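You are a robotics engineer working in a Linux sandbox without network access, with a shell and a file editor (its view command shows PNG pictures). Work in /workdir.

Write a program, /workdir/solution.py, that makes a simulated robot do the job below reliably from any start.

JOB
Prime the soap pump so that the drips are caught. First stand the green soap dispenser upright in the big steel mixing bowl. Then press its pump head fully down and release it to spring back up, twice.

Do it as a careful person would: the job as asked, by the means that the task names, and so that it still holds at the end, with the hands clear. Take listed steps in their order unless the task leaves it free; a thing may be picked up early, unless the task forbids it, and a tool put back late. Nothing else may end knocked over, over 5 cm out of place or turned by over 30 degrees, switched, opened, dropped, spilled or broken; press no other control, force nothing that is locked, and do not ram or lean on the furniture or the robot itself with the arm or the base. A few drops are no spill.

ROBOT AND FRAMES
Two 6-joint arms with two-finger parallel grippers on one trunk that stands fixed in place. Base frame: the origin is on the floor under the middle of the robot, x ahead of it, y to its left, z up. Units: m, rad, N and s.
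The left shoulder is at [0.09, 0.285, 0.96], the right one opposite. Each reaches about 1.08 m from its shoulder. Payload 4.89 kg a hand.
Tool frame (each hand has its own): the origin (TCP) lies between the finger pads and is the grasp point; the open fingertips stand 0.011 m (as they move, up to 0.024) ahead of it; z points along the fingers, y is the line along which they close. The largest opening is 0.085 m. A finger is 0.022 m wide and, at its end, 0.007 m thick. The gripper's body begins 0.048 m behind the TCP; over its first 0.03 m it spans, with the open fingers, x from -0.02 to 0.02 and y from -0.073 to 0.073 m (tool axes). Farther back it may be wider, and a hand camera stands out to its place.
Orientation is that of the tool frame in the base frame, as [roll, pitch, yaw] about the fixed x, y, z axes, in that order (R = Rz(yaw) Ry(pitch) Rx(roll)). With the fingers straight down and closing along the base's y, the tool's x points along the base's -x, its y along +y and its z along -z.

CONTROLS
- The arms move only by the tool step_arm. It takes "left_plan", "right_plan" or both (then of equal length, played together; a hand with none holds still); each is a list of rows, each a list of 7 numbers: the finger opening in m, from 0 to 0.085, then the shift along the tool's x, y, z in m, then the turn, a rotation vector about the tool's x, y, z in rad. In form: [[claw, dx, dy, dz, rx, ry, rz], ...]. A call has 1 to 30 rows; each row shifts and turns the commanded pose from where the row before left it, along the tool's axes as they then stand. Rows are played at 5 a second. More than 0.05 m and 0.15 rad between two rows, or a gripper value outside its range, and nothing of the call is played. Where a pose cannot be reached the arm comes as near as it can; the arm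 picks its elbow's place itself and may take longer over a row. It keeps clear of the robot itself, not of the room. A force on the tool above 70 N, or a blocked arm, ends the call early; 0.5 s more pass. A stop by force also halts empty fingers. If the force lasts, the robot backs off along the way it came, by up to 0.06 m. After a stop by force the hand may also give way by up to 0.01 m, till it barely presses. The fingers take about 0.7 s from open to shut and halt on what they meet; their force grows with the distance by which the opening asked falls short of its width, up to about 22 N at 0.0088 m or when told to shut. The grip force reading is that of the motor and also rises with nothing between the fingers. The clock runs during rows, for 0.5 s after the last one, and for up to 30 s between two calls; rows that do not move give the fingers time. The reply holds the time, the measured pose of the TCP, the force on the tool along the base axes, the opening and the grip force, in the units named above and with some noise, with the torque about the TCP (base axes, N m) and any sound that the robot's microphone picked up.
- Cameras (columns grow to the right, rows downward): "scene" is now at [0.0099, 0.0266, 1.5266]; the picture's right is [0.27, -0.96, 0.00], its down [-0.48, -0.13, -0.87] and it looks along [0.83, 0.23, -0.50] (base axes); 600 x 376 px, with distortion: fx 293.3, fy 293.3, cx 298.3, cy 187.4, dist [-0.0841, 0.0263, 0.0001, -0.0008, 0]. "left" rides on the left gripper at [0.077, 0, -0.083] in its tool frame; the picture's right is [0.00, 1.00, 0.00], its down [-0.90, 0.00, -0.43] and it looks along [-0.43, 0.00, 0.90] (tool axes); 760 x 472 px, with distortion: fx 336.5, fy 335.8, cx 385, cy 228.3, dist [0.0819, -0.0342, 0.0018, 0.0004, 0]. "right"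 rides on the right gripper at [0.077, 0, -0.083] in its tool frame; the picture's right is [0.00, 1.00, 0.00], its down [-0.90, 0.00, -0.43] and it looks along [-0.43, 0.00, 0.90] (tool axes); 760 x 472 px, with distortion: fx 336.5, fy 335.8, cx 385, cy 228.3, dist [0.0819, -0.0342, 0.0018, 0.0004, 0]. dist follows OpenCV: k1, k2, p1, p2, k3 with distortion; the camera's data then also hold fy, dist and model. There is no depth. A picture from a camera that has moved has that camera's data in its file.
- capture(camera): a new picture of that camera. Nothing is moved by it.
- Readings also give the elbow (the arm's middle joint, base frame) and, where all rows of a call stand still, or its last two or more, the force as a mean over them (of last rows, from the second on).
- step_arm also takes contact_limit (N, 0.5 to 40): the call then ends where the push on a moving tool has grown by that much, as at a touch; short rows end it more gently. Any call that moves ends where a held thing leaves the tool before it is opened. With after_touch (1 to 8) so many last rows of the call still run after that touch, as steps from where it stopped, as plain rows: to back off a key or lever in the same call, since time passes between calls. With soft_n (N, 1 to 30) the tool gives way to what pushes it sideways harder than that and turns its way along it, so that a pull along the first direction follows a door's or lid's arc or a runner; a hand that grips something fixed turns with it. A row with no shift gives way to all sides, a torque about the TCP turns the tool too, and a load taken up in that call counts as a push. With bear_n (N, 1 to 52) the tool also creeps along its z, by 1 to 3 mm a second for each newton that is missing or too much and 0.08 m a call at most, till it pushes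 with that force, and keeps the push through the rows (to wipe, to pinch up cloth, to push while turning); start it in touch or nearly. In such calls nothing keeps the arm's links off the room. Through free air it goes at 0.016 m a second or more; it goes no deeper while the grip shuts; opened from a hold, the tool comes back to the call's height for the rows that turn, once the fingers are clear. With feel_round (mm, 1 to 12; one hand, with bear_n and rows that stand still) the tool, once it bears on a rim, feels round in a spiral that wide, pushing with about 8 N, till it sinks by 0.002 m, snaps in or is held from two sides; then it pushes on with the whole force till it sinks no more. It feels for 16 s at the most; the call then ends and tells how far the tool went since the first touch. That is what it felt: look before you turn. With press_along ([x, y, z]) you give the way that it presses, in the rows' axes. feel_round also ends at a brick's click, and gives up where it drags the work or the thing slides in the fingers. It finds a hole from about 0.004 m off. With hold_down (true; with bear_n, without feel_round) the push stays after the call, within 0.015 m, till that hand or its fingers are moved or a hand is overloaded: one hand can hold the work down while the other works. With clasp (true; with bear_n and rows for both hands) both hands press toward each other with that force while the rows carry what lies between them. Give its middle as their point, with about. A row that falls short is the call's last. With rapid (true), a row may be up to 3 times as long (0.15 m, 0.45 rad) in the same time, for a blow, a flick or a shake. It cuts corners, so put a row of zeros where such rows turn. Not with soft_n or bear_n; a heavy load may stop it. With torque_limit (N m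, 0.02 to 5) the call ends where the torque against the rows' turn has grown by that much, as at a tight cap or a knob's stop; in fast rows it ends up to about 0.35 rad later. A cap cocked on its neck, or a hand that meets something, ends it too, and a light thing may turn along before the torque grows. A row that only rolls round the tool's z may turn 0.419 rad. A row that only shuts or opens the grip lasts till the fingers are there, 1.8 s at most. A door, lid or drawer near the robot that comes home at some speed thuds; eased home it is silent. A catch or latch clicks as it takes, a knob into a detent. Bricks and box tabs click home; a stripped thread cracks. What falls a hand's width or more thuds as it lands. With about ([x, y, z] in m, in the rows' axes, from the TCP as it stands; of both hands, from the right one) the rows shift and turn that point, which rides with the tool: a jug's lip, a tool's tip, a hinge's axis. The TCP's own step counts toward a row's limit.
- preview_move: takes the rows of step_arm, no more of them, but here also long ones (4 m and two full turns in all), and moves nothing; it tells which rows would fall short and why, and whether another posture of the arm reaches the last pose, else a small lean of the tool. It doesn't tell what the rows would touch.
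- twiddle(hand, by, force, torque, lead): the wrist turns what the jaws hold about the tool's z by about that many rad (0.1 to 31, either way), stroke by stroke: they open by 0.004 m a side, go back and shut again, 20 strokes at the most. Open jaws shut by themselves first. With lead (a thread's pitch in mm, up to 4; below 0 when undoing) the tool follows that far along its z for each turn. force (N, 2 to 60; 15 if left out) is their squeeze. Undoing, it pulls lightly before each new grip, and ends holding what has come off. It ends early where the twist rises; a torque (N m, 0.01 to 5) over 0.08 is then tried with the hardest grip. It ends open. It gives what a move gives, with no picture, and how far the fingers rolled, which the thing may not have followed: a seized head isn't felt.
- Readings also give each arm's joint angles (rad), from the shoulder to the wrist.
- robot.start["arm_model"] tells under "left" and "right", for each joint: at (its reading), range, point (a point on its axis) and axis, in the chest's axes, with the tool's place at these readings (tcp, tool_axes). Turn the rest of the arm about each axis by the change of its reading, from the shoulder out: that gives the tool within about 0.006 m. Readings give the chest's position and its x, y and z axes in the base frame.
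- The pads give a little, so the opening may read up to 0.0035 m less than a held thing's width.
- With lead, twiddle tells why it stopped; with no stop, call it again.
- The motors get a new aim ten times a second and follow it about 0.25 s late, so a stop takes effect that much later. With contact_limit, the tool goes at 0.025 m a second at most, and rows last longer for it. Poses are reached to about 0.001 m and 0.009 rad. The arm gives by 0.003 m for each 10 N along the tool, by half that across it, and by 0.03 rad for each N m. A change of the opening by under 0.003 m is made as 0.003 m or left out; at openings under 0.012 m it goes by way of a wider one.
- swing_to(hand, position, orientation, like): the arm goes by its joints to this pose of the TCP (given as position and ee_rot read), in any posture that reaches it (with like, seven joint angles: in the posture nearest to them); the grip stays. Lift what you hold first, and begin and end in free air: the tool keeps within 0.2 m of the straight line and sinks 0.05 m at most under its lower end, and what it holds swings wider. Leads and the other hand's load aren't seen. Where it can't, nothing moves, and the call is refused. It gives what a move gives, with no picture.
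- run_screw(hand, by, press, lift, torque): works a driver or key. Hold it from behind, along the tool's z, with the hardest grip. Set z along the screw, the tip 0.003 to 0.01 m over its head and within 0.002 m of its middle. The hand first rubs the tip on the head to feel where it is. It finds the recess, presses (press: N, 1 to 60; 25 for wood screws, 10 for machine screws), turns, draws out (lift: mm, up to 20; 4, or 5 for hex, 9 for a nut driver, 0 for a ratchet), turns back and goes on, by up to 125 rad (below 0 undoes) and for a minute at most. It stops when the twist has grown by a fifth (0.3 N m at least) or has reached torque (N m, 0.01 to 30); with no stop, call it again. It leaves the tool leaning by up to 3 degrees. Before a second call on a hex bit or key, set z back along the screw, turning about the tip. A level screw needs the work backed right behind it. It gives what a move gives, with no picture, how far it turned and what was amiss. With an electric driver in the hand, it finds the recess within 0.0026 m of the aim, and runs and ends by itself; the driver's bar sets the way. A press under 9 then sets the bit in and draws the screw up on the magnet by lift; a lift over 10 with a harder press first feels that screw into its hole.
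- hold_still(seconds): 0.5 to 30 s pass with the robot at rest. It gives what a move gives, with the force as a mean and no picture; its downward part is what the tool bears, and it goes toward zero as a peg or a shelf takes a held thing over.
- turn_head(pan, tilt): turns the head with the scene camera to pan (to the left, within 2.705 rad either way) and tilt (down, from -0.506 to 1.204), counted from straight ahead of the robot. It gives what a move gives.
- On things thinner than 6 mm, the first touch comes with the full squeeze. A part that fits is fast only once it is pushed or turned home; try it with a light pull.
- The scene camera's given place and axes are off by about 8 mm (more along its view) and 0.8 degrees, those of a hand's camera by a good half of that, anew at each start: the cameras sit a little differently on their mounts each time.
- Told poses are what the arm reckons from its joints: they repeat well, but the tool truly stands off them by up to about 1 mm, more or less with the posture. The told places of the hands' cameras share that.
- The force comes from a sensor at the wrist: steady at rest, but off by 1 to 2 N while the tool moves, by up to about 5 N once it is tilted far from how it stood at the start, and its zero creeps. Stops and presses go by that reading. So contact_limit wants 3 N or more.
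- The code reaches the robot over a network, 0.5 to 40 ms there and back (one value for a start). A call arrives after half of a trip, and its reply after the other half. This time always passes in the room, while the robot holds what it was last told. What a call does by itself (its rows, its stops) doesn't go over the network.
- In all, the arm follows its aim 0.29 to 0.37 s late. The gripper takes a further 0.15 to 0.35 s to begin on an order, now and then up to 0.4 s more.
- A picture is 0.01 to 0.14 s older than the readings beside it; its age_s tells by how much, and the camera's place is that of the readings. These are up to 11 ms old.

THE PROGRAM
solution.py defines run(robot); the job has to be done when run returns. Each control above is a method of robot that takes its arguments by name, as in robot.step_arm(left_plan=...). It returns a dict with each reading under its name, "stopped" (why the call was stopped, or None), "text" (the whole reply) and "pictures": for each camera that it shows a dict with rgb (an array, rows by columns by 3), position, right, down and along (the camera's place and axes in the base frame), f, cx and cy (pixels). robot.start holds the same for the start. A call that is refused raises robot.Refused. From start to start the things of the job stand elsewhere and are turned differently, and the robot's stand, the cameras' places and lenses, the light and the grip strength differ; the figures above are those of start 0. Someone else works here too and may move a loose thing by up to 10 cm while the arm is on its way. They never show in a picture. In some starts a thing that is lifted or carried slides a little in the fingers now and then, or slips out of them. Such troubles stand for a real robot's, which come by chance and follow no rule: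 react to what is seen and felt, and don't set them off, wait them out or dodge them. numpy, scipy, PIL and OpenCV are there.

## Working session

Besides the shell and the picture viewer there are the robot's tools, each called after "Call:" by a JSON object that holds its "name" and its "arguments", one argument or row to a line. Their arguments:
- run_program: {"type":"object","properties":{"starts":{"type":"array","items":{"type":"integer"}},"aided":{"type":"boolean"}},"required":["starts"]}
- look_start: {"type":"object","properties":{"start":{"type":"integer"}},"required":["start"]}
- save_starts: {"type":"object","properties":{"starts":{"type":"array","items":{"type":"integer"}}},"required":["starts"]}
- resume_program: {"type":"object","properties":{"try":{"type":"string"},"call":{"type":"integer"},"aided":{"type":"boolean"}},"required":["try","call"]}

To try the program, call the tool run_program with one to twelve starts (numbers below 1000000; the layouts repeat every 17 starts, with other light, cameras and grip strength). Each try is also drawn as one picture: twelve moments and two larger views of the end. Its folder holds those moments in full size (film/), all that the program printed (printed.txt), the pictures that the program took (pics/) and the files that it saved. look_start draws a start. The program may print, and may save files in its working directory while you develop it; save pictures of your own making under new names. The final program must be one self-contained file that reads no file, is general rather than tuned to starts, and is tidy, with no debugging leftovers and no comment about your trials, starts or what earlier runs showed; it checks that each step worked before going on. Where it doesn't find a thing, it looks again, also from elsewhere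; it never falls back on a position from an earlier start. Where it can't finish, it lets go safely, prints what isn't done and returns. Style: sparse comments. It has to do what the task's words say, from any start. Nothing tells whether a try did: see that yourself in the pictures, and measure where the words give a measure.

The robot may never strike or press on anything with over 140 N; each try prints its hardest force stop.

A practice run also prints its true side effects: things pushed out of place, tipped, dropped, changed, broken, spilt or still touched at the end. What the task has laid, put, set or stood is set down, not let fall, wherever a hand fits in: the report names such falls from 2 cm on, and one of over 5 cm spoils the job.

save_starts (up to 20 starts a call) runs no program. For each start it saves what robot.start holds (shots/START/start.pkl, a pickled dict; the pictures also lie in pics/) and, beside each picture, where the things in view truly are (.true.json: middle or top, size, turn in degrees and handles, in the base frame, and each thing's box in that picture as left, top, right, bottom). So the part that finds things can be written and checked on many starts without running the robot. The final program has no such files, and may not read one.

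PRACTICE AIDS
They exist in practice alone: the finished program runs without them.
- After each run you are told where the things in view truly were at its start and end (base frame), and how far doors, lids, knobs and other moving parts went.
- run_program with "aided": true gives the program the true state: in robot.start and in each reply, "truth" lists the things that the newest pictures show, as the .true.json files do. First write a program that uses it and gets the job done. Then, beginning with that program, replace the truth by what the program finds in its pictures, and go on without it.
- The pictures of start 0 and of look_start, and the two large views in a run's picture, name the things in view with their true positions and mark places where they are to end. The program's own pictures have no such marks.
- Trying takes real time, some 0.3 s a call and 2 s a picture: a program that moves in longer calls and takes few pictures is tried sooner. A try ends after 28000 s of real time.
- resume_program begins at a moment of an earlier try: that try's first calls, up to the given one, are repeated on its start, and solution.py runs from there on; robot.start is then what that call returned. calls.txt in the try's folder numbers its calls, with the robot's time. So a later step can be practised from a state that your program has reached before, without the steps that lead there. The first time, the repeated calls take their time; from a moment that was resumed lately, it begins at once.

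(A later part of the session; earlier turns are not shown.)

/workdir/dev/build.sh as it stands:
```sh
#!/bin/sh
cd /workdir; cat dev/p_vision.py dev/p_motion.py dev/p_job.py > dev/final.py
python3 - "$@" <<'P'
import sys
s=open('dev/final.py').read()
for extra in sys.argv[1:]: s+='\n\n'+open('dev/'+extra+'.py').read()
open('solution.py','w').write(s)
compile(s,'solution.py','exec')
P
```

```bash
cd /workdir; cat dev/p_motion.py
```

```text
# ---------------------------------------------------------------- arms

OPEN, NARROW, SHUT = 0.085, 0.06, 0.0
FINGERTIP = 0.024
LOOKOUTS = [  # x, y outward, z, heading inward, tilt
    (0.52, 0.42, 1.20, 0.5, 0.5), (0.60, 0.30, 1.25, 0.1, 0.3), (0.50, 0.50, 1.22, -0.2, 0.6)]


class GiveUp(Exception):
    pass


def tool_rot(heading, tilt):
    """Fingers down, leaning by tilt toward the heading; the camera trails behind."""
    return rotation(UP * heading) @ rotation([0, -tilt, 0]) @ np.diag([-1.0, 1.0, -1.0])


class Arm:
    def __init__(self, robot, name):
        self.robot, self.name, self.reading = robot, name, robot.start
        self.side = 1 if name == "left" else -1
        self.base = np.array([0.06, 0.42 * self.side, 0.96])
        self.mount, self.shots = None, [robot.start["pictures"][name]]
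        self.parked = False

    @property
    def pose(self):
        angles = self.reading[self.name + "_ee_rot"]
        return Pose(np.array(self.reading[self.name + "_position"], float),
                    Rotation.from_euler("xyz", angles).as_matrix())

    @property
    def opening(self):
        return self.reading[self.name + "_opening"]

    @property
    def upward_force(self):
        return self.reading[self.name + "_ft_force"][2]

    def bearing(self, point):
        return np.arctan2(point[1] - self.base[1], point[0] - self.base[0])

    def wrist(self, tool):
        """The last and the first wrist joint's place, and the axis of the arm's hinges."""
        last = tool.p - 0.242 * tool.R[:, 2]
        angle = self.bearing(last) + self.side * np.arcsin(min(1, 0.134 / flat_gap(last, self.base)))
        hinge = np.array([-np.sin(angle), np.cos(angle), 0])
        return last, last - 0.1 * unit(np.cross(tool.R[:, 2], hinge)), hinge

    def reaches(self, tool, spare=0.0):
        last, first, hinge = self.wrist(tool)
        stretch = np.linalg.norm(first + 0.134 * self.side * hinge - self.base)
        roll = np.arccos(np.clip(unit(first - last) @ tool.R[:, 0], -1, 1))
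        return 0.2 < stretch < 0.805 - spare and abs(hinge @ tool.R[:, 2]) < 0.86 and roll < 2.9 - 10 * spare

    def bulk(self, tool, opening):
        """The hand and the wrist as balls: their middles and radii."""
        y = opening / 2
        finger = np.array([[0, y + 0.004, 0.008, 0.011], [0, y + 0.006, -0.015, 0.013], [0, 0.052, -0.05, 0.022]])
        hand = np.vstack([finger, finger * [1, -1, 1, 1], [0.077, 0, -0.092, 0.028],
                          [0, 0, -0.085, 0.038], [0, 0, -0.135, 0.045], [0, 0, -0.185, 0.045]])
        last, first, hinge = self.wrist(tool)
        joints = [last, first, first + 0.134 * self.side * hinge]
        return np.vstack([tool.apply(hand[:, :3]), joints]), np.append(hand[:, 3], [0.055] * 3)

    def follow(self, poses, claw, **options):
        """Goes through the poses and comes to rest; False if the robot cut that short."""
        steps = [a.inverse().then(b) for a, b in zip([self.pose, *poses], poses)]
        rows = [[claw, *s.p.tolist(), *rotvec(s.R).tolist()] for s in steps] + [[claw] + [0.0] * 6] * 2
        self.parked = False
        for i in range(0, len(rows), 30):
            self.reading = self.robot.step_arm(**{self.name + "_plan": rows[i:i + 30]}, **options)
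            if self.reading["stopped"]:
                return False
        return True

    def move(self, goal, claw, step=0.03, **options):
        return self.follow(between(self.pose, goal, step, 0.13), claw, **options)

    def rise(self, by, claw, step=0.02, **options):
        return self.move(self.pose.shifted(UP * by), claw, step, **options)

    def grip(self, claw):
        self.follow([self.pose] * 3, claw)

    def wait(self, seconds):
        self.reading = self.robot.hold_still(seconds=seconds)

    def back_off(self, claw):
        self.move(self.pose.shifted(-0.09 * self.pose.R[:, 2]), claw)

    def travel(self, goal, claw, ceiling):
        """Goes to a pose through free air, crossing no lower than the ceiling."""
        def raised(pose):
            return pose.shifted(max(ceiling - pose.p[2], 0) * (UP - 0.4 * unit(pose.p - self.base)))

        stops = [self.pose, raised(self.pose), raised(goal), goal]
        if not all(map(self.reaches, along(stops[1:3]))):
            middle = self.base + 0.8 * ((stops[1].p + stops[2].p) / 2 - self.base)
            stops.insert(2, Pose(middle, tool_rot(self.bearing(middle), 0.3)).at_height(max(middle[2], ceiling)))
        if not self.follow(along(stops, 0.045, 0.13), claw):
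            raise GiveUp(f"the {self.name} arm was stopped on its way")

    def park(self, lookout=0):
        x, y, z, heading, tilt = LOOKOUTS[lookout]
        goal = Pose(np.array([x, y * self.side, z]), tool_rot(-heading * self.side, tilt))
        if not self.parked or np.linalg.norm(goal.p - self.pose.p) > 0.02:
            self.travel(goal, OPEN, min(self.pose.p[2] + 0.1, z))
        self.parked = True

    def look(self):
        picture = self.robot.capture(camera=self.name)["pictures"][self.name]
        if self.mount is None and self.opening > OPEN - 0.002:
            self.shots = [picture, *self.shots[:2]]
            self.mount = mount_error(self.shots, self.pose, self.opening)
        return View(picture, self.mount)


# ---------------------------------------------------------------- grasps

COLLAR_HEIGHT, HEAD_HEIGHT = 0.1255, 0.1653
COLLAR_OPENINGS = (0.028, 0.034)
HAND_BOXES = np.array([  # one half of a hand that holds the collar, in the tool's frame
    [[-0.011, 0.015, -0.015], [0.011, 0.060, 0.024]], [[-0.02, 0.015, -0.06], [0.02, 0.073, -0.015]],
    [[-0.02, -1.0, -0.1], [0.02, 0.073, -0.048]]])


def collar_grasps():
    """Tool poses in the dispenser's frame that hold its collar clear of the pump head, each with a cost."""
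    head = np.vstack([DISPENSER.head.grid.reshape(-1, 3), [0.035, 0, 0.145]])
    grasps = []
    for heading in np.radians(np.arange(0, 360, 10)):
        for tilt in np.radians(np.arange(-70, 71, 10)):
            R = tool_rot(heading, tilt)
            grasp = Pose(UP * COLLAR_HEIGHT - 0.008 * R[:, 2], R)
            points = grasp.local(head)[:, None]
            points[..., 1] = abs(points[..., 1])
            outside = np.maximum(np.maximum(HAND_BOXES[:, 0] - points, points - HAND_BOXES[:, 1]), 0)
            gap = np.linalg.norm(outside, axis=-1).min()
            if gap > 0.0012:
                grasps.append((grasp, abs(tilt - 0.35) - 250 * min(gap, 0.0035)))
    return grasps


GRASPS = collar_grasps()
```

```bash
cd /workdir; cat dev/p_job.py
```

```text
# ---------------------------------------------------------------- the job

LOW, HIGH = 0.025, BOWL_HEIGHT + 0.025  # heights of the carried dispenser's foot over the table
BESIDE_BOWL = BOWL_RADIUS + 0.065
STANDOFF = 0.10
SPARE_REACH = 0.01
PRESSES = 2


def made_upright(pose):
    return standing(pose.p, pose.yaw)


def is_upright(pose):
    return pose.tilt < np.radians(5)


class Job:
    def __init__(self, robot):
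        self.robot = robot
        self.arms = [Arm(robot, "left"), Arm(robot, "right")]
        self.table = self.dispenser = self.bowl = None
        self.overview, self.bowl_tipped = [], False
        self.held = None  # the dispenser's pose in the frame of the tool that holds it
        self.set_down, self.presses = False, 0

    def do(self):
        self.robot.turn_head(pan=0.0, tilt=0.7)
        for _ in range(14):
            self.find_things()
            if not (self.stands_in_bowl() and self.set_down):
                self.move_dispenser()
            elif self.presses < PRESSES:
                self.prime()
            else:
                return
        raise GiveUp("too many attempts")

    def undone(self):
        steps = [] if self.stands_in_bowl() else ["standing the dispenser in the bowl"]
        return steps + [f"press {n + 1} of the pump" for n in range(self.presses, PRESSES)]

    def clear_hands(self):
        for arm in self.arms:
            if self.held is not None and arm.opening < NARROW / 1.5 and not arm.parked:
                self.let_go(arm)
            arm.park()

    def other(self, arm):
        return self.arms[arm is self.arms[0]]

    def reach_out(self, arm, goal, claw):
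        self.other(arm).park()
        arm.travel(goal, claw, goal.p[2] if self.table is None else self.table + 0.25)

    # ------------------------------------------------------------ looking

    def find_things(self):
        arm, view = self.find_dispenser()
        self.bowl_tipped = False
        if self.bowl is None:
            self.search_bowl(self.overview)
        if self.track_bowl(arm, view):
            return
        if self.dispenser.tilt > 0.5 and flat_gap(self.dispenser.p, self.bowl.p) < 0.2:
            # The bowl is rocked over by the dispenser's weight, and will come back under its foot.
            self.bowl, self.bowl_tipped = standing(self.dispenser.p).at_height(self.table), True
        else:
            self.search_bowl()

    def find_dispenser(self):
        def spots():
            if self.dispenser is not None:
                yield self.dispenser.apply(UP * 0.06)
            for lookout in range(len(LOOKOUTS)):
                yield from self.survey(lookout)

        for spot in spots():
            for swerve in (0.0, 0.7):
                arm, tool = self.viewpoint(spot, swerve)
                if arm is None:
                    continue
                self.reach_out(arm, tool, OPEN)
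                view = arm.look()
                if self.table is not None:
                    spot = green_spots([view], [self.table + 0.045], 1)[0]
                seen = self.recognise(view, spot)
                if seen.fit > 0.66 and seen.likeness > 0.75:
                    self.dispenser = seen.pose
                    self.table = seen.pose.p[2] if self.table is None else self.table
                    return arm, view
        self.dispenser = None
        raise GiveUp("the dispenser wasn't found")

    def survey(self, lookout=0):
        """Looks over the whole table; gives the spots where the dispenser may be."""
        for arm in self.arms:
            arm.park(lookout)
        scene = View(self.robot.capture(camera="scene")["pictures"]["scene"])
        self.overview = [arm.look() for arm in self.arms] + [scene]
        heights = np.arange(0.6, 1.05, 0.015) if self.table is None else self.table + np.array([0.03, 0.05, 0.07])
        return green_spots(self.overview, heights, 2)

    def viewpoint(self, spot, swerve):
        for distance in (0.19, 0.26, 0.33):
            for arm in sorted(self.arms, key=lambda a: flat_gap(a.base, spot)):
                for tilt in (0.35, 0.6):
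                    R = tool_rot(arm.bearing(spot) + swerve * arm.side, tilt)
                    tool = Pose(spot - R @ [0.02, 0, distance], R)
                    if arm.reaches(tool, SPARE_REACH):
                        return arm, tool
        return None, None

    def recognise(self, view, spot):
        if self.table is None:
            return fit_standing(view, spot)
        seen = fit_standing(view, spot, self.table + BOWL_FLOOR / 2)
        seen = judge(DISPENSER, [view], seen.pose, (0.008, 0.008, 0.003, 0.05, 0.05, 0.1))
        if seen.fit > 0.75:
            return seen
        return best_of([seen, fit_lying(view, spot, self.table), fit_leaning(view, spot)])

    def search_bowl(self, views=None):
        for lookout in range(len(LOOKOUTS)):
            if lookout or views is None:
                self.survey(lookout)
            seen = fit_bowl(self.overview[:2], self.table)
            if seen.fit > 0.45:
                self.bowl = seen.pose
                return
        raise GiveUp("the bowl wasn't found")

    def track_bowl(self, arm, view):
        """Follows the bowl in a close view or, more roughly, from the other hand; False if neither shows it."""
        seen = fit_bowl([view], self.table, self.bowl.p)
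        if seen.fit > 0.6 and seen.likeness > 0.25:
            self.bowl = seen.pose
            return True
        seen = fit_bowl([self.other(arm).look()], self.table, self.bowl.p)
        if seen.fit > 0.45 and flat_gap(seen.pose.p, self.bowl.p) > 0.035:
            self.bowl = seen.pose
        return seen.fit > 0.45

    def in_bowl(self, pose):
        return flat_gap(pose.p, self.bowl.p) < BOWL_RADIUS

    def stands_in_bowl(self):
        return (self.dispenser is not None and self.bowl is not None and is_upright(self.dispenser)
                and flat_gap(self.dispenser.p, self.bowl.p) < 0.02)

    def table_is_bare(self, place):
        points = np.vstack([ring(r, r, self.table, count=16) for r in (0.02, 0.04, 0.055)]) + place * [1, 1, 0]
        points = points[flat_gap(points, self.dispenser.apply(UP * 0.06)) > 0.06]
        wood = np.max([sample(v.tints[..., 2], v.project(points[None]))[0] for v in self.overview], 0) \
            if len(points) else 1
        return np.mean(wood) > 0.75

    # ------------------------------------------------------------ planning

    def can_take(self, arm, tools, opening, spare=SPARE_REACH):
        """Whether the arm reaches all these poses, clear of the table and the bowl."""
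        def clear(tool):
            middles, radii = arm.bulk(tool, opening)
            gaps = middles[:, 2] - self.table
            if not self.bowl_tipped:
                gaps = np.minimum(gaps, BOWL.distance(middles - self.bowl.p))
            return (gaps - radii).min() > 0.003

        return all(arm.reaches(tool, spare) for tool in tools) and all(map(clear, tools))

    def nearest_seat(self, pose):
        """The upright pose near a given one in which the dispenser can stand."""
        if self.in_bowl(pose):
            return standing(self.bowl.p + UP * BOWL_FLOOR, pose.yaw)
        outward = (pose.p - self.bowl.p) * [1, 1, 0]
        return standing(self.bowl.p + unit(outward) * max(np.linalg.norm(outward), BESIDE_BOWL), pose.yaw)

    def plan_lift(self, arm, grasp, pose, spare=SPARE_REACH):
        """The stops by which the dispenser comes to hang upright; one that has fallen may be swung round halfway."""
        seat = self.nearest_seat(pose)
        top = seat.at_height(max(seat.p[2] + LOW, pose.p[2]))
        halfway = blend(pose, top, 0.5)
        for turn in [0] if is_upright(pose) else sorted(np.radians(np.arange(-175, 176, 25)), key=abs):
            stops = [halfway, *(p.turned(UP * turn, p.p) for p in (halfway, top))] if turn else [top]
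            if self.can_take(arm, [p.then(grasp) for p in along([pose, *stops])], COLLAR_OPENINGS[1], spare):
                return stops
        return None

    def route(self, start, goal):
        """The stops of the carried dispenser, up to the one over the goal. It stays low where it can."""
        low, high = self.table + LOW, self.table + HIGH
        if self.in_bowl(start) and self.in_bowl(goal):
            return [goal.at_height(start.p[2])]
        last_low = goal.at_height(low)
        if self.in_bowl(goal):
            last_low = last_low.shifted(unit((start.p - goal.p) * [1, 1, 0]) * BESIDE_BOWL)
        way = np.linspace(start.p, last_low.p, 8)
        if flat_gap(way, self.bowl.p).min() < BESIDE_BOWL - 0.02 or not all(map(self.table_is_bare, way)):
            return [start.at_height(high), goal.at_height(high)]
        return [last_low, last_low.at_height(high), goal.at_height(high)] if self.in_bowl(goal) else [last_low]

    def can_carry(self, arm, grasp, start, goal, spare=SPARE_REACH):
        return (self.can_take(arm, [goal.then(grasp)], OPEN, spare) and self.can_take(
            arm, [p.then(grasp) for p in along([start, *self.route(start, goal)])], COLLAR_OPENINGS[1], spare))

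    def goal_in_bowl(self, arm, grasp, start, spare=SPARE_REACH):
        for turn in sorted(np.radians(np.arange(-170, 171, 10)), key=abs):
            goal = standing(self.bowl.p + UP * BOWL_FLOOR, start.yaw + turn)
            if self.can_carry(arm, grasp, start, goal, spare):
                return goal
        return None

    def goal_on_table(self, arm, grasp, start):
        """A place where the dispenser can be set down, to be taken to the bowl with a new grasp."""
        taker = min(self.arms, key=lambda a: flat_gap(a.base, self.bowl.p))
        places = workspace(0.04, [self.table]).reshape(-1, 3)
        places = places[flat_gap(places, self.bowl.p) > BESIDE_BOWL + 0.04]
        cost = flat_gap(places, start.p) + flat_gap(places, self.bowl.p) + 0.5 * flat_gap(places, taker.base)
        for place in places[np.argsort(cost)[:250]]:
            if flat_gap(place, taker.base) > 0.92 or not self.table_is_bare(place):
                continue
            for turn in np.radians([0, 180, 30, -30, 150, 210]):
                goal = standing(place, taker.bearing(place) + turn)
                if self.can_carry(arm, grasp, start, goal) and self.plan_pickup(goal, self.goal_in_bowl, [taker]):
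                    return goal
        return None

    def plan_pickup(self, pose, find_goal, arms):
        """The handiest arm and grasp for the dispenser at a pose with which find_goal succeeds."""
        def cost(option):
            arm, grasp, grasp_cost = option
            tool = pose.then(grasp)
            return grasp_cost + 2 * abs(tool.R[2, 1]) + flat_gap(arm.wrist(tool)[1], arm.base)

        options = [(arm, *g) for arm in arms for g in GRASPS if arm.reaches(pose.then(g[0]), SPARE_REACH)]
        for arm, grasp, _ in sorted(options, key=cost):
            lift = self.can_approach(arm, grasp, pose) and self.plan_lift(arm, grasp, pose)
            if lift and find_goal(arm, grasp, lift[-1]):
                return arm, grasp
        return None

    def can_approach(self, arm, grasp, pose, spare=SPARE_REACH):
        tool = pose.then(grasp)
        approach = [tool.shifted(-back * tool.R[:, 2]) for back in (0, 0.03, 0.06, STANDOFF)]
        return self.can_take(arm, approach, OPEN if is_upright(pose) else NARROW, spare)

    # ------------------------------------------------------------ standing it in the bowl

    def move_dispenser(self):
        plan = (self.plan_pickup(self.dispenser, self.goal_in_bowl, self.arms)
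                or self.plan_pickup(self.dispenser, self.goal_on_table, self.arms))
        reseating = self.stands_in_bowl()
        if plan is None and not reseating:
            raise GiveUp("no grasp takes the dispenser to the bowl")
        self.set_down = reseating
        if plan and self.pick_up(*plan):
            self.deliver(plan[0])

    def pick_up(self, arm, grasp):
        claw = OPEN if is_upright(self.dispenser) else NARROW
        tool = self.dispenser.then(grasp)
        self.reach_out(arm, tool.shifted(-STANDOFF * tool.R[:, 2]), claw)
        if not (self.still_there(arm, 0.015) and self.can_approach(arm, grasp, self.dispenser, 0.0)):
            return False
        if is_upright(self.dispenser) and not self.in_bowl(self.dispenser):
            self.table = self.dispenser.p[2]
        tool = self.dispenser.then(grasp)
        arm.move(tool.shifted(-0.07 * tool.R[:, 2]), claw)
        if not (arm.move(tool, claw, step=0.005, contact_limit=4) and self.still_there(arm, 0.01)):
            arm.back_off(claw)
            return False
        tool = self.dispenser.then(grasp)
        if np.linalg.norm(tool.p - arm.pose.p) > 0.002:
            arm.move(Pose(tool.p, arm.pose.R), claw, step=0.005)
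        arm.grip(SHUT)
        if not self.has_collar(arm):
            print("missed the collar")
            arm.grip(claw)
            arm.back_off(claw)
            return False
        self.held = arm.pose.inverse().then(self.dispenser)
        return True

    def still_there(self, arm, tolerance):
        seen = fit_about(arm.look(), self.dispenser)
        marks = np.array([[0, 0, COLLAR_HEIGHT], [0.037, 0, HEAD_HEIGHT]])
        shift = np.linalg.norm(seen.pose.apply(marks) - self.dispenser.apply(marks), axis=1).max()
        if seen.fit < 0.5 or shift > tolerance:
            print("the dispenser isn't where it was")
            return False
        self.dispenser = made_upright(seen.pose) if seen.pose.tilt < np.radians(2) else seen.pose
        return True

    @staticmethod
    def has_collar(arm):
        return COLLAR_OPENINGS[0] < arm.opening < COLLAR_OPENINGS[1]

    @staticmethod
    def has_anything(arm):
        return arm.opening > 0.003

    def in_hand(self, arm):
        return arm.pose.then(self.held)

    def check_hold(self, arm):
        """Looks how the dispenser has slid or swung in the fingers."""
        view, tool = arm.look(), arm.pose
        seen = fit_about(view, self.in_hand(arm), tool.apply([0, 0, 0.008]), swing=0.3, slide=0.006)
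        if seen.fit > 0.5:
            self.held = tool.inverse().then(seen.pose)
        return view

    def carry(self, arm, stops, gripping):
        """Carries the dispenser through the stops for as long as gripping(arm) holds."""
        for stop in stops:
            poses = [p.then(self.held.inverse()) for p in between(self.in_hand(arm), stop, 0.025, 0.12)]
            for part in np.array_split(np.arange(len(poses)), (len(poses) + 7) // 8):
                if not (arm.follow([poses[i] for i in part], SHUT) and gripping(arm)):
                    return False
        return True

    def deliver(self, arm):
        """Takes the held dispenser into the bowl or, where this grasp can't, to a place on the way."""
        going = self.lift(arm)
        for _ in range(5):
            if not going:
                print("the dispenser slipped")
                break
            self.bowl_tipped = False
            self.track_bowl(arm, self.check_hold(arm))
            start, grasp = self.in_hand(arm), self.held.inverse()
            if not is_upright(start):
                going = self.lift(arm)
                continue
            goal = (self.goal_in_bowl(arm, grasp, start, 0.005 * (not self.in_bowl(start)))
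                    or self.goal_on_table(arm, grasp, start))
            if goal is None:
                break
            going = self.carry(arm, self.route(start, goal), self.has_collar)
            if going and (flat_gap(start.p, goal.p) < 0.02 or not self.in_bowl(goal)):
                if self.lower(arm, goal):
                    self.set_down = self.in_bowl(goal)
                    return self.release(arm)
                going = self.has_collar(arm) and arm.rise(LOW, SHUT)
        self.let_go(arm)

    def lift(self, arm):
        stops = self.plan_lift(arm, self.held.inverse(), self.in_hand(arm), 0.0)
        return stops is not None and self.carry(arm, stops, self.has_collar)

    def lower(self, arm, goal):
        """Lowers the dispenser until it stands; True if that is felt at the goal's height."""
        if not self.carry(arm, [goal.shifted(UP * 0.012)], self.has_collar):
            return False
        touched = not arm.rise(-0.022, SHUT, step=0.004, contact_limit=4)
        return touched and self.has_collar(arm) and abs(self.in_hand(arm).p[2] - goal.p[2]) < 0.008

    def let_go(self, arm):
        """Sets down what may still hang in the fingers, without leaning on the pump head, and opens."""
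        if self.has_anything(arm) and not self.has_collar(arm):
            self.held = self.held.shifted((COLLAR_HEIGHT - HEAD_HEIGHT + 0.012) * self.held.R[:, 2])
        if self.has_anything(arm):
            self.check_hold(arm)
            pose = self.in_hand(arm)
            aloft = pose.p[2] > self.table + BOWL_HEIGHT / 2
            seat = self.nearest_seat(pose) if aloft or self.in_bowl(pose) else made_upright(pose).at_height(self.table)
            if not is_upright(pose) or pose.p[2] > seat.p[2] + 0.004:
                height = max(pose.p[2], self.table + HIGH if aloft else seat.p[2] + 0.008)
                self.carry(arm, [made_upright(pose).at_height(height), seat.at_height(height)], self.has_anything)
            for _ in range(3):
                drop = self.in_hand(arm).p[2] - seat.p[2]
                if self.has_anything(arm) and drop > 0.004:
                    arm.rise(-drop - 0.002, SHUT, step=0.004, contact_limit=4)
        self.release(arm)

    def release(self, arm):
        pose = self.in_hand(arm)
        self.dispenser, self.held = made_upright(pose).at_height(self.table), None
        arm.grip(OPEN)
        arm.back_off(OPEN)

    # ------------------------------------------------------------ priming the pump

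    def prime(self):
        planned = self.dispenser.apply(UP * HEAD_HEIGHT)
        arm, touch = self.plan_press(planned)
        self.reach_out(arm, touch.shifted(UP * 0.05), SHUT)
        if self.still_there(arm, 0.01):
            touch = touch.shifted(self.dispenser.apply(UP * HEAD_HEIGHT) - planned)
            while self.presses < PRESSES and self.stroke(arm, touch):
                pass
            arm.move(touch.shifted(UP * 0.05), SHUT)

    def plan_press(self, top):
        """An arm and its pose with the shut fingertips just on the pump head."""
        for tilt in np.radians([0, 8, 16, 24, 32, 40]):
            for arm in sorted(self.arms, key=lambda a: flat_gap(a.base, top)):
                R = tool_rot(arm.bearing(top), tilt)
                touch = Pose(top - R @ [0.011 if tilt else 0, 0, FINGERTIP], R)
                if self.can_take(arm, [touch.shifted(UP * z) for z in (0.05, -0.03)], SHUT):
                    return arm, touch
        raise GiveUp("the pump head is out of reach")

    def stroke(self, arm, touch):
        """Presses the pump head down to its stop and lets it up again, both checked by feel."""
        arm.move(touch.shifted(UP * 0.008), SHUT, step=0.01)
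        free, depth = arm.upward_force, -0.008

        def push(to):
            nonlocal depth
            arm.rise(depth - to, SHUT, step=0.005)
            depth = to
            return arm.upward_force - free

        spring = next((f for f in map(push, (0.007, 0.010, 0.013)) if f > 2), 0)
        mark, at_stop = depth, False
        if spring:
            push(mark + 0.015)
            while not at_stop and depth < mark + 0.03 and 2 < arm.upward_force - free < 45:
                height = arm.pose.p[2]
                push(depth + 0.003)
                at_stop = height - arm.pose.p[2] < 0.0009
        travel, force = touch.p[2] - arm.pose.p[2], arm.upward_force - free
        pressed = at_stop and 0.008 < travel < 0.02
        if pressed:
            self.presses += 1
            print(f"press {self.presses}: down {1000 * travel:.0f} mm to the stop, {force:.0f} N")
            if push(mark) < 0.3 * spring:
                arm.wait(3.0)
            sprang_back = arm.upward_force - free > 0.3 * spring
        push(-0.012)
        arm.wait(0.5)
        return pressed and sprang_back


def run(robot):
    job = Job(robot)
    try:
        job.do()
    except (GiveUp, robot.Refused) as reason:
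        print(f"stopped because {reason}; not done:", ", ".join(job.undone()) or "the last check")
    try:
        job.clear_hands()
    except (GiveUp, robot.Refused) as reason:
        print(f"the hands may not be clear: {reason}")
```

```bash
cd /workdir; cat dev/trace.py dev/x_drop.py dev/x_m.py dev/fake.py dev/sumlog.py dev/dv.py; ls runs | tail -5
```

```text
import time as _time, traceback as _tb, builtins as _b
_t0=_time.process_time()
_state={'calls':0,'t':0}
def log(*a):
    open('log.txt','a').write('%3d %5.1f '%(_state['calls'],_state['t'])+' '.join(str(x) for x in a)+'\n')
def print(*a):
    log('PRINT',*a); _b.print(*a)
def _f(x):
    if isinstance(x,Sighting): return 'S(%s fit%.2f like%.2f)'%(_f(x.pose),x.fit,x.likeness)
    if isinstance(x,Pose): return '[%.3f %.3f %.3f y%.0f t%.0f]'%(*x.p,np.degrees(x.yaw),np.degrees(x.tilt))
    if isinstance(x,Arm): return x.name
    if isinstance(x,np.ndarray): return str(np.round(x,3))
    if isinstance(x,(list,tuple)): return '('+','.join(_f(v) for v in x)+')'
    if isinstance(x,float): return '%.3f'%x
    if isinstance(x,View): return 'view'
    return str(x)
def _wrap(owner,name,pre=False):
    fn=owner[name] if isinstance(owner,dict) else getattr(owner,name)
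    def w(*a,**k):
        if pre: log('>',name,*[_f(x) for x in a[1:] if not callable(x)])
        t=_time.process_time(); r=fn(*a,**k); t=_time.process_time()-t
        if not pre or r is not None: log('  ',name,'->',_f(r),'%.1fs'%t if t>1 else '')
        return r
    if isinstance(owner,dict): owner[name]=w
    else: setattr(owner,name,w)
for _n in ('fit_standing','fit_lying','fit_leaning','fit_about','fit_bowl','mount_error'): _wrap(globals(),_n)
for _n in ('find_dispenser','pick_up','carry','lower','let_go','release','prime','survey','move_dispenser'): _wrap(Job,_n,True)
for _n in ('recognise','goal_on_table','plan_press','stroke'): _wrap(Job,_n)
class _Spy:
    def __init__(s,r): s.r=r; s.start=r.start; s.Refused=r.Refused
    def __getattr__(s,n):
        fn=getattr(s.r,n)
        def w(**k):
            r=fn(**k); _state['calls']+=1; _state['t']=r.get('t',_state['t'])
            if n=='step_arm':
                h='left' if 'left_plan' in k else 'right'
                if r['stopped'] or r[h+'_opening']<0.05: log('       step',h[0],len(k[h+'_plan']),r[h+'_position'],'F',r[h+'_ft_force'],'o',r[h+'_opening'],(r['stopped'] or '')[:75])
            if 'truth' in r and n=='capture':
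                T={t['name']:t for t in r['truth']}; d=T.get('soap dispenser'); b=T.get('steel mixing bowl')
                log('       truth',k['camera'],d and (d['centre'],d['yaw'],d['tilt']),b and (b['centre'],b['tilt']))
            return r
        return w
_run=run
def run(robot):
    try: _run(_Spy(robot))
    except Exception: log(_tb.format_exc()); _b.print(_tb.format_exc()[-600:])
    log('cpu %.1f'%(_time.process_time()-_t0))
_carry=Job.carry
def _inject(self,arm,stops,gripping):
    if not hasattr(self,'_rng'):
        self._rng=np.random.default_rng(int(self.robot.start['pictures']['scene']['rgb'].astype(int).sum())); self._done=False
        self._mode=self._rng.choice(MODES)
    if not self._done and len(stops)>1 and self.in_bowl(stops[-1]) and gripping==self.has_collar:
        if self._mode=='topple':
            p=self.in_hand(arm); a=p.yaw+self._rng.choice([0,np.pi])+self._rng.normal()*0.4
            q=p.turned(0.85*np.array([np.cos(a),np.sin(a),0]),p.p)
            if not self.can_take(arm,[q.then(self.held.inverse())],0.085,0): q=p.turned(-0.85*np.array([np.cos(a),np.sin(a),0]),p.p)
            if not _carry(self,arm,[q],gripping): return False
        else:
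            if not _carry(self,arm,stops[:-1],gripping): return False
            p=self.in_hand(arm); d=self._rng.uniform(*{'rim':(0.04,0.12),'out':(0.12,0.16),'in':(0.0,0.05)}[self._mode])
            if not _carry(self,arm,[stops[-1].shifted(unit((p.p-stops[-1].p)*[1,1,0])*d)],gripping): return False
            self._mode+=' %.3f'%d
        self._done=True; print('FORCED',self._mode)
        arm.grip(OPEN); arm.back_off(OPEN); arm.grip(SHUT)
        return False
    return _carry(self,arm,stops,gripping)
Job.carry=_inject
MODES=['topple']
exec(open('/workdir/dev/dv.py').read())
class FR: start=_s
def job(disp,bowl):
    j=Job(FR); j.table=0.75; j.dispenser=disp; j.bowl=standing([*bowl,0.75]); j.table_is_bare=lambda p: 0.68<p[0]<1.0
    return j
def lying(c,dirn,flip):
    z=np.array([np.cos(dirn),np.sin(dirn),0]); x=np.cross(UP,z)*flip
    return Pose(np.array([*c,0.7745])-0.068*z,np.column_stack([x,np.cross(z,x),z]))
import sys,glob,re
for d in sorted(glob.glob('/workdir/runs/%s_start*'%sys.argv[1]),key=lambda d:int(d.split('start')[1])):
    L=open(d+'/log.txt').read().splitlines()
    fits={}
    for l in L:
        m=re.search(r'(recognise|fit_about|fit_bowl) -> S\(.* fit([\d.]+) like(-?[\d.]+)',l)
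        if m: fits.setdefault(m[1],[]).append(float(m[2]))
    picks=[re.search(r'pick_up (\w)\w+ \[.* t(\d+)\]',l) for l in L if '> pick_up' in l]
    F=max([abs(float(x)) for l in L for m in [re.search(r' F \[(.*?)\]',l)] if m for x in m[1].split(',')] or [0])
    print(d.split('/')[-1],'picks',' '.join('%s%d'%(m[1],180-int(m[2])) for m in picks),'| surveys',sum('> survey' in l for l in L),'| minfit',' '.join('%s %.2f'%(k[-5:],min(v)) for k,v in fits.items()),'| F%.0f'%F,'relay' if any('goal_on_table -> [' in l for l in L) else '',L[-1].split()[-1],'TB' if any('Traceback' in l for l in L) else '', 'nomount' if any('mount_error -> None' in l for l in L) else '')
import sys,re; sys.path.insert(0,'/workdir/dev')
from util import *
exec(open('/workdir/dev/final.py').read())
def mounts(run):
    out={}
    for h in ('left','right'):
        fs=sorted(glob.glob(run+'/pics/*_%s.png'%h))
        c=load(fs[1]); x,y,z,hd,t=LOOKOUTS[0]; s=1 if h=='left' else -1
        cam=View(c).pose; Rc=np.column_stack([[0,1,0],[-0.9,0,-0.43],[-0.43,0,0.9]])
        import pickle
        tool=cam.then(CAM.inverse())
        out[h]=mount_error([c,load(fs[0])],tool,0.0851)
    return out
_s=__import__('pickle').load(open('/workdir/shots/0/start.pkl','rb'))
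CAM=Pose(np.array(_s['left_position']),Rotation.from_euler('xyz',_s['left_ee_rot']).as_matrix()).inverse().then(View(_s['pictures']['left']).pose)
def vw(run,name,M): return View(load(glob.glob(run+'/pics/'+name+'*.png')[0]),M.get(glob.glob(run+'/pics/'+name+'*.png')[0].split('_')[-1][:-4]))
def over(v,items,S=1,crop=None):
    im=cv2.resize(np.clip(v.rgb,0,255).astype(np.uint8),None,fx=S,fy=S,interpolation=cv2.INTER_CUBIC)
    for (shape,P),col in zip(items,[(0,255,255),(255,0,255),(255,255,0)]):
        a,b=shape.outline(P.local(v.eye))
        for p,q in zip(v.project(P.apply(a)),v.project(P.apply(b))):
            if abs(p).max()<3000 and abs(q).max()<3000: cv2.line(im,tuple(((p+.5)*S*16-8).astype(int)),tuple(((q+.5)*S*16-8).astype(int)),col,1,cv2.LINE_AA,4)
    if crop: c=v.project(items[0][1].apply(items[0][0].middle))*S; im=cv2.getRectSubPix(im,crop,tuple(map(float,c)))
    return im
014_start1
014_start14
014_start4
014_start6
014_start9
```

```bash
cd /workdir; sh dev/build.sh trace; wc -l solution.py
```

```text
1121 solution.py
```

Call:
{"name": "run_program", "arguments": {
  "starts": [100,101,102,103,104,105,106,107,108,109,110,111]
}}

```text
start 100: the program ran to its end; ended at 74 s after 49 calls; force stops 0; side effects: none; picture: runs/015_start100/film.png
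truly, at the start (base frame, m): soap dispenser middle [0.879, 0.055, 0.818], turned 167.0 degrees; mixing bowl top [0.842, 0.363, 0.754], turned 26.0 degrees; soap dispenser pump middle [0.889, 0.053, 0.908], slid to -0.0 (shut 0.0, open 0.013)
truly, at the end (base frame, m): soap dispenser middle [0.844, 0.362, 0.822], turned 166.0 degrees; soap dispenser pump middle [0.853, 0.359, 0.912], slid to -0.0 (shut 0.0, open 0.013)
truly, parts that move: soap dispenser pump slides from 0 (shut) to 13 (open) mm: -0 at the start, -0 to 13 on the way, -0 at the end
press 1: down 14 mm to the stop, 20 N
press 2: down 13 mm to the stop, 20 N

start 101: the program ran to its end; ended at 82 s after 51 calls; force stops 0; side effects: none; picture: runs/015_start101/film.png
truly, at the start (base frame, m): soap dispenser middle [0.754, -0.197, 0.818], turned -97.0 degrees; mixing bowl top [0.761, 0.255, 0.754], turned 10.0 degrees; soap dispenser pump middle [0.755, -0.187, 0.908], slid to -0.0 (shut 0.0, open 0.013); steel mixing bowl middle [0.761, 0.255, 0.802], turned 10.0 degrees
truly, at the end (base frame, m): soap dispenser middle [0.759, 0.252, 0.822], turned -107.0 degrees; soap dispenser pump middle [0.762, 0.262, 0.912], slid to -0.0 (shut 0.0, open 0.013)
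truly, parts that move: soap dispenser pump slides from 0 (shut) to 13 (open) mm: -0 at the start, -0 to 13 on the way, -0 at the end
press 1: down 14 mm to the stop, 22 N
press 2: down 14 mm to the stop, 20 N

start 102: the program ran to its end; ended at 80 s after 49 calls; force stops 0; side effects: none; picture: runs/015_start102/film.png
truly, at the start (base frame, m): soap dispenser middle [0.933, 0.02, 0.818], turned 95.0 degrees; mixing bowl top [0.954, 0.262, 0.754], turned 97.0 degrees; soap dispenser pump middle [0.934, 0.01, 0.908], slid to -0.0 (shut 0.0, open 0.013)
truly, at the end (base frame, m): soap dispenser middle [0.955, 0.262, 0.822], turned 105.0 degrees; soap dispenser pump middle [0.958, 0.252, 0.912], slid to -0.0 (shut 0.0, open 0.013)
truly, parts that move: soap dispenser pump slides from 0 (shut) to 13 (open) mm: -0 at the start, -0 to 13 on the way, -0 at the end
press 1: down 14 mm to the stop, 17 N
press 2: down 14 mm to the stop, 20 N

start 103: the program ran to its end; ended at 81 s after 50 calls; force stops 0; side effects: none; picture: runs/015_start103/film.png
truly, at the start (base frame, m): soap dispenser middle [0.78, -0.118, 0.818], turned 178.0 degrees; mixing bowl top [0.845, 0.3, 0.754], turned 93.0 degrees; soap dispenser pump middle [0.79, -0.118, 0.908], slid to -0.0 (shut 0.0, open 0.013)
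truly, at the end (base frame, m): soap dispenser middle [0.847, 0.3, 0.822], turned 178.0 degrees; soap dispenser pump middle [0.857, 0.299, 0.912], slid to -0.0 (shut 0.0, open 0.013)
truly, parts that move: soap dispenser pump slides from 0 (shut) to 13 (open) mm: -0 at the start, -0 to 13 on the way, -0 at the end
press 1: down 15 mm to the stop, 17 N
press 2: down 15 mm to the stop, 18 N

start 104: the program ran to its end; ended at 106 s after 67 calls; force stops 0; side effects: none; picture: runs/015_start104/film.png
truly, at the start (base frame, m): soap dispenser middle [0.947, -0.163, 0.818], turned -131.0 degrees; mixing bowl top [0.854, 0.288, 0.754], turned -50.0 degrees; soap dispenser pump middle [0.953, -0.156, 0.908], slid to -0.0 (shut 0.0, open 0.013)
truly, at the end (base frame, m): soap dispenser middle [0.856, 0.286, 0.822], turned 155.0 degrees; soap dispenser pump middle [0.865, 0.282, 0.912], slid to -0.0 (shut 0.0, open 0.013)
truly, parts that move: soap dispenser pump slides from 0 (shut) to 13 (open) mm: -0 at the start, -0 to 13 on the way, -0 at the end
press 1: down 13 mm to the stop, 20 N
press 2: down 13 mm to the stop, 20 N

start 105: the program ran to its end; ended at 83 s after 53 calls; force stops 0; side effects: none; picture: runs/015_start105/film.png
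truly, at the start (base frame, m): soap dispenser middle [0.935, -0.263, 0.818], turned -157.0 degrees; mixing bowl top [0.849, 0.26, 0.754], turned -44.0 degrees; soap dispenser pump middle [0.944, -0.259, 0.908], slid to -0.0 (shut 0.0, open 0.013)
truly, at the end (base frame, m): soap dispenser middle [0.851, 0.259, 0.822], turned -148.0 degrees; soap dispenser pump middle [0.86, 0.264, 0.912], slid to -0.0 (shut 0.0, open 0.013)
truly, parts that move: soap dispenser pump slides from 0 (shut) to 13 (open) mm: -0 at the start, -0 to 13 on the way, -0 at the end
press 1: down 15 mm to the stop, 18 N
press 2: down 15 mm to the stop, 18 N

start 106: the program ran to its end; ended at 87 s after 52 calls; force stops 0; side effects: none; picture: runs/015_start106/film.png
truly, at the start (base frame, m): soap dispenser middle [0.807, -0.103, 0.818], turned 24.0 degrees; mixing bowl top [0.879, 0.364, 0.754], turned -90.0 degrees; soap dispenser pump middle [0.798, -0.107, 0.908], slid to -0.0 (shut 0.0, open 0.013)
truly, at the end (base frame, m): soap dispenser middle [0.881, 0.364, 0.822], turned 24.0 degrees; soap dispenser pump middle [0.872, 0.36, 0.912], slid to -0.0 (shut 0.0, open 0.013)
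truly, parts that move: soap dispenser pump slides from 0 (shut) to 13 (open) mm: -0 at the start, -0 to 13 on the way, -0 at the end
press 1: down 15 mm to the stop, 24 N
press 2: down 15 mm to the stop, 25 N

start 107: the program ran to its end; ended at 81 s after 51 calls; force stops 0; side effects: none; picture: runs/015_start107/film.png
truly, at the start (base frame, m): soap dispenser middle [0.9, -0.282, 0.818], turned 0.0 degrees; mixing bowl top [0.787, 0.188, 0.754], turned 10.0 degrees; soap dispenser pump middle [0.89, -0.282, 0.908], slid to -0.0 (shut 0.0, open 0.013)
truly, at the end (base frame, m): soap dispenser middle [0.789, 0.187, 0.822], turned 3.0 degrees; soap dispenser pump middle [0.779, 0.187, 0.912], slid to -0.0 (shut 0.0, open 0.013)
truly, parts that move: soap dispenser pump slides from 0 (shut) to 13 (open) mm: -0 at the start, -0 to 13 on the way, -0 at the end
press 1: down 15 mm to the stop, 18 N
press 2: down 14 mm to the stop, 17 N

start 108: the program ran to its end; ended at 133 s after 81 calls; force stops 0; side effects: none; picture: runs/015_start108/film.png
truly, at the start (base frame, m): soap dispenser middle [0.904, -0.273, 0.818], turned -126.0 degrees; mixing bowl top [0.832, 0.287, 0.754], turned -54.0 degrees; soap dispenser pump middle [0.91, -0.265, 0.908], slid to -0.0 (shut 0.0, open 0.013); steel mixing bowl middle [0.832, 0.287, 0.802], turned -54.0 degrees
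truly, at the end (base frame, m): soap dispenser middle [0.833, 0.287, 0.822], turned -124.0 degrees; soap dispenser pump middle [0.838, 0.296, 0.912], slid to -0.0 (shut 0.0, open 0.013)
truly, parts that move: soap dispenser pump slides from 0 (shut) to 13 (open) mm: -0 at the start, -0 to 13 on the way, -0 at the end
the dispenser slipped
the dispenser slipped
press 1: down 15 mm to the stop, 17 N
press 2: down 15 mm to the stop, 18 N

start 109: the program ran to its end; ended at 83 s after 49 calls; force stops 0; side effects: none; picture: runs/015_start109/film.png
truly, at the start (base frame, m): soap dispenser middle [0.831, -0.059, 0.818], turned -74.0 degrees; mixing bowl top [0.813, 0.208, 0.754], turned 77.0 degrees; soap dispenser pump middle [0.828, -0.05, 0.908], slid to -0.0 (shut 0.0, open 0.013); steel mixing bowl middle [0.813, 0.208, 0.802], turned 77.0 degrees
truly, at the end (base frame, m): soap dispenser middle [0.811, 0.208, 0.822], turned -71.0 degrees; soap dispenser pump middle [0.808, 0.218, 0.912], slid to -0.0 (shut 0.0, open 0.013)
truly, parts that move: soap dispenser pump slides from 0 (shut) to 13 (open) mm: -0 at the start, -0 to 13 on the way, -0 at the end
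press 1: down 13 mm to the stop, 22 N
press 2: down 12 mm to the stop, 22 N

start 110: the program ran to its end; ended at 84 s after 51 calls; force stops 0; side effects: none; picture: runs/015_start110/film.png
truly, at the start (base frame, m): soap dispenser middle [0.892, -0.326, 0.818], turned 149.0 degrees; mixing bowl top [0.859, 0.155, 0.754], turned 90.0 degrees; soap dispenser pump middle [0.9, -0.331, 0.908], slid to -0.0 (shut 0.0, open 0.013)
truly, at the end (base frame, m): soap dispenser middle [0.862, 0.156, 0.822], turned -161.0 degrees; soap dispenser pump middle [0.872, 0.159, 0.912], slid to -0.0 (shut 0.0, open 0.013)
truly, parts that move: soap dispenser pump slides from 0 (shut) to 13 (open) mm: -0 at the start, -0 to 13 on the way, -0 at the end
press 1: down 14 mm to the stop, 19 N
press 2: down 14 mm to the stop, 20 N

start 111: the program ran to its end; ended at 107 s after 67 calls; force stops 0; side effects: none; picture: runs/015_start111/film.png
truly, at the start (base frame, m): soap dispenser middle [0.952, -0.156, 0.818], turned 81.0 degrees; mixing bowl top [0.957, 0.298, 0.754], turned -14.0 degrees; soap dispenser pump middle [0.95, -0.166, 0.908], slid to -0.0 (shut 0.0, open 0.013)
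truly, at the end (base frame, m): soap dispenser middle [0.958, 0.298, 0.822], turned 8.0 degrees; soap dispenser pump middle [0.949, 0.296, 0.912], slid to -0.0 (shut 0.0, open 0.013)
truly, parts that move: soap dispenser pump slides from 0 (shut) to 13 (open) mm: -0 at the start, -0 to 13 on the way, -0 at the end
press 1: down 13 mm to the stop, 19 N
press 2: down 14 mm to the stop, 18 N
```

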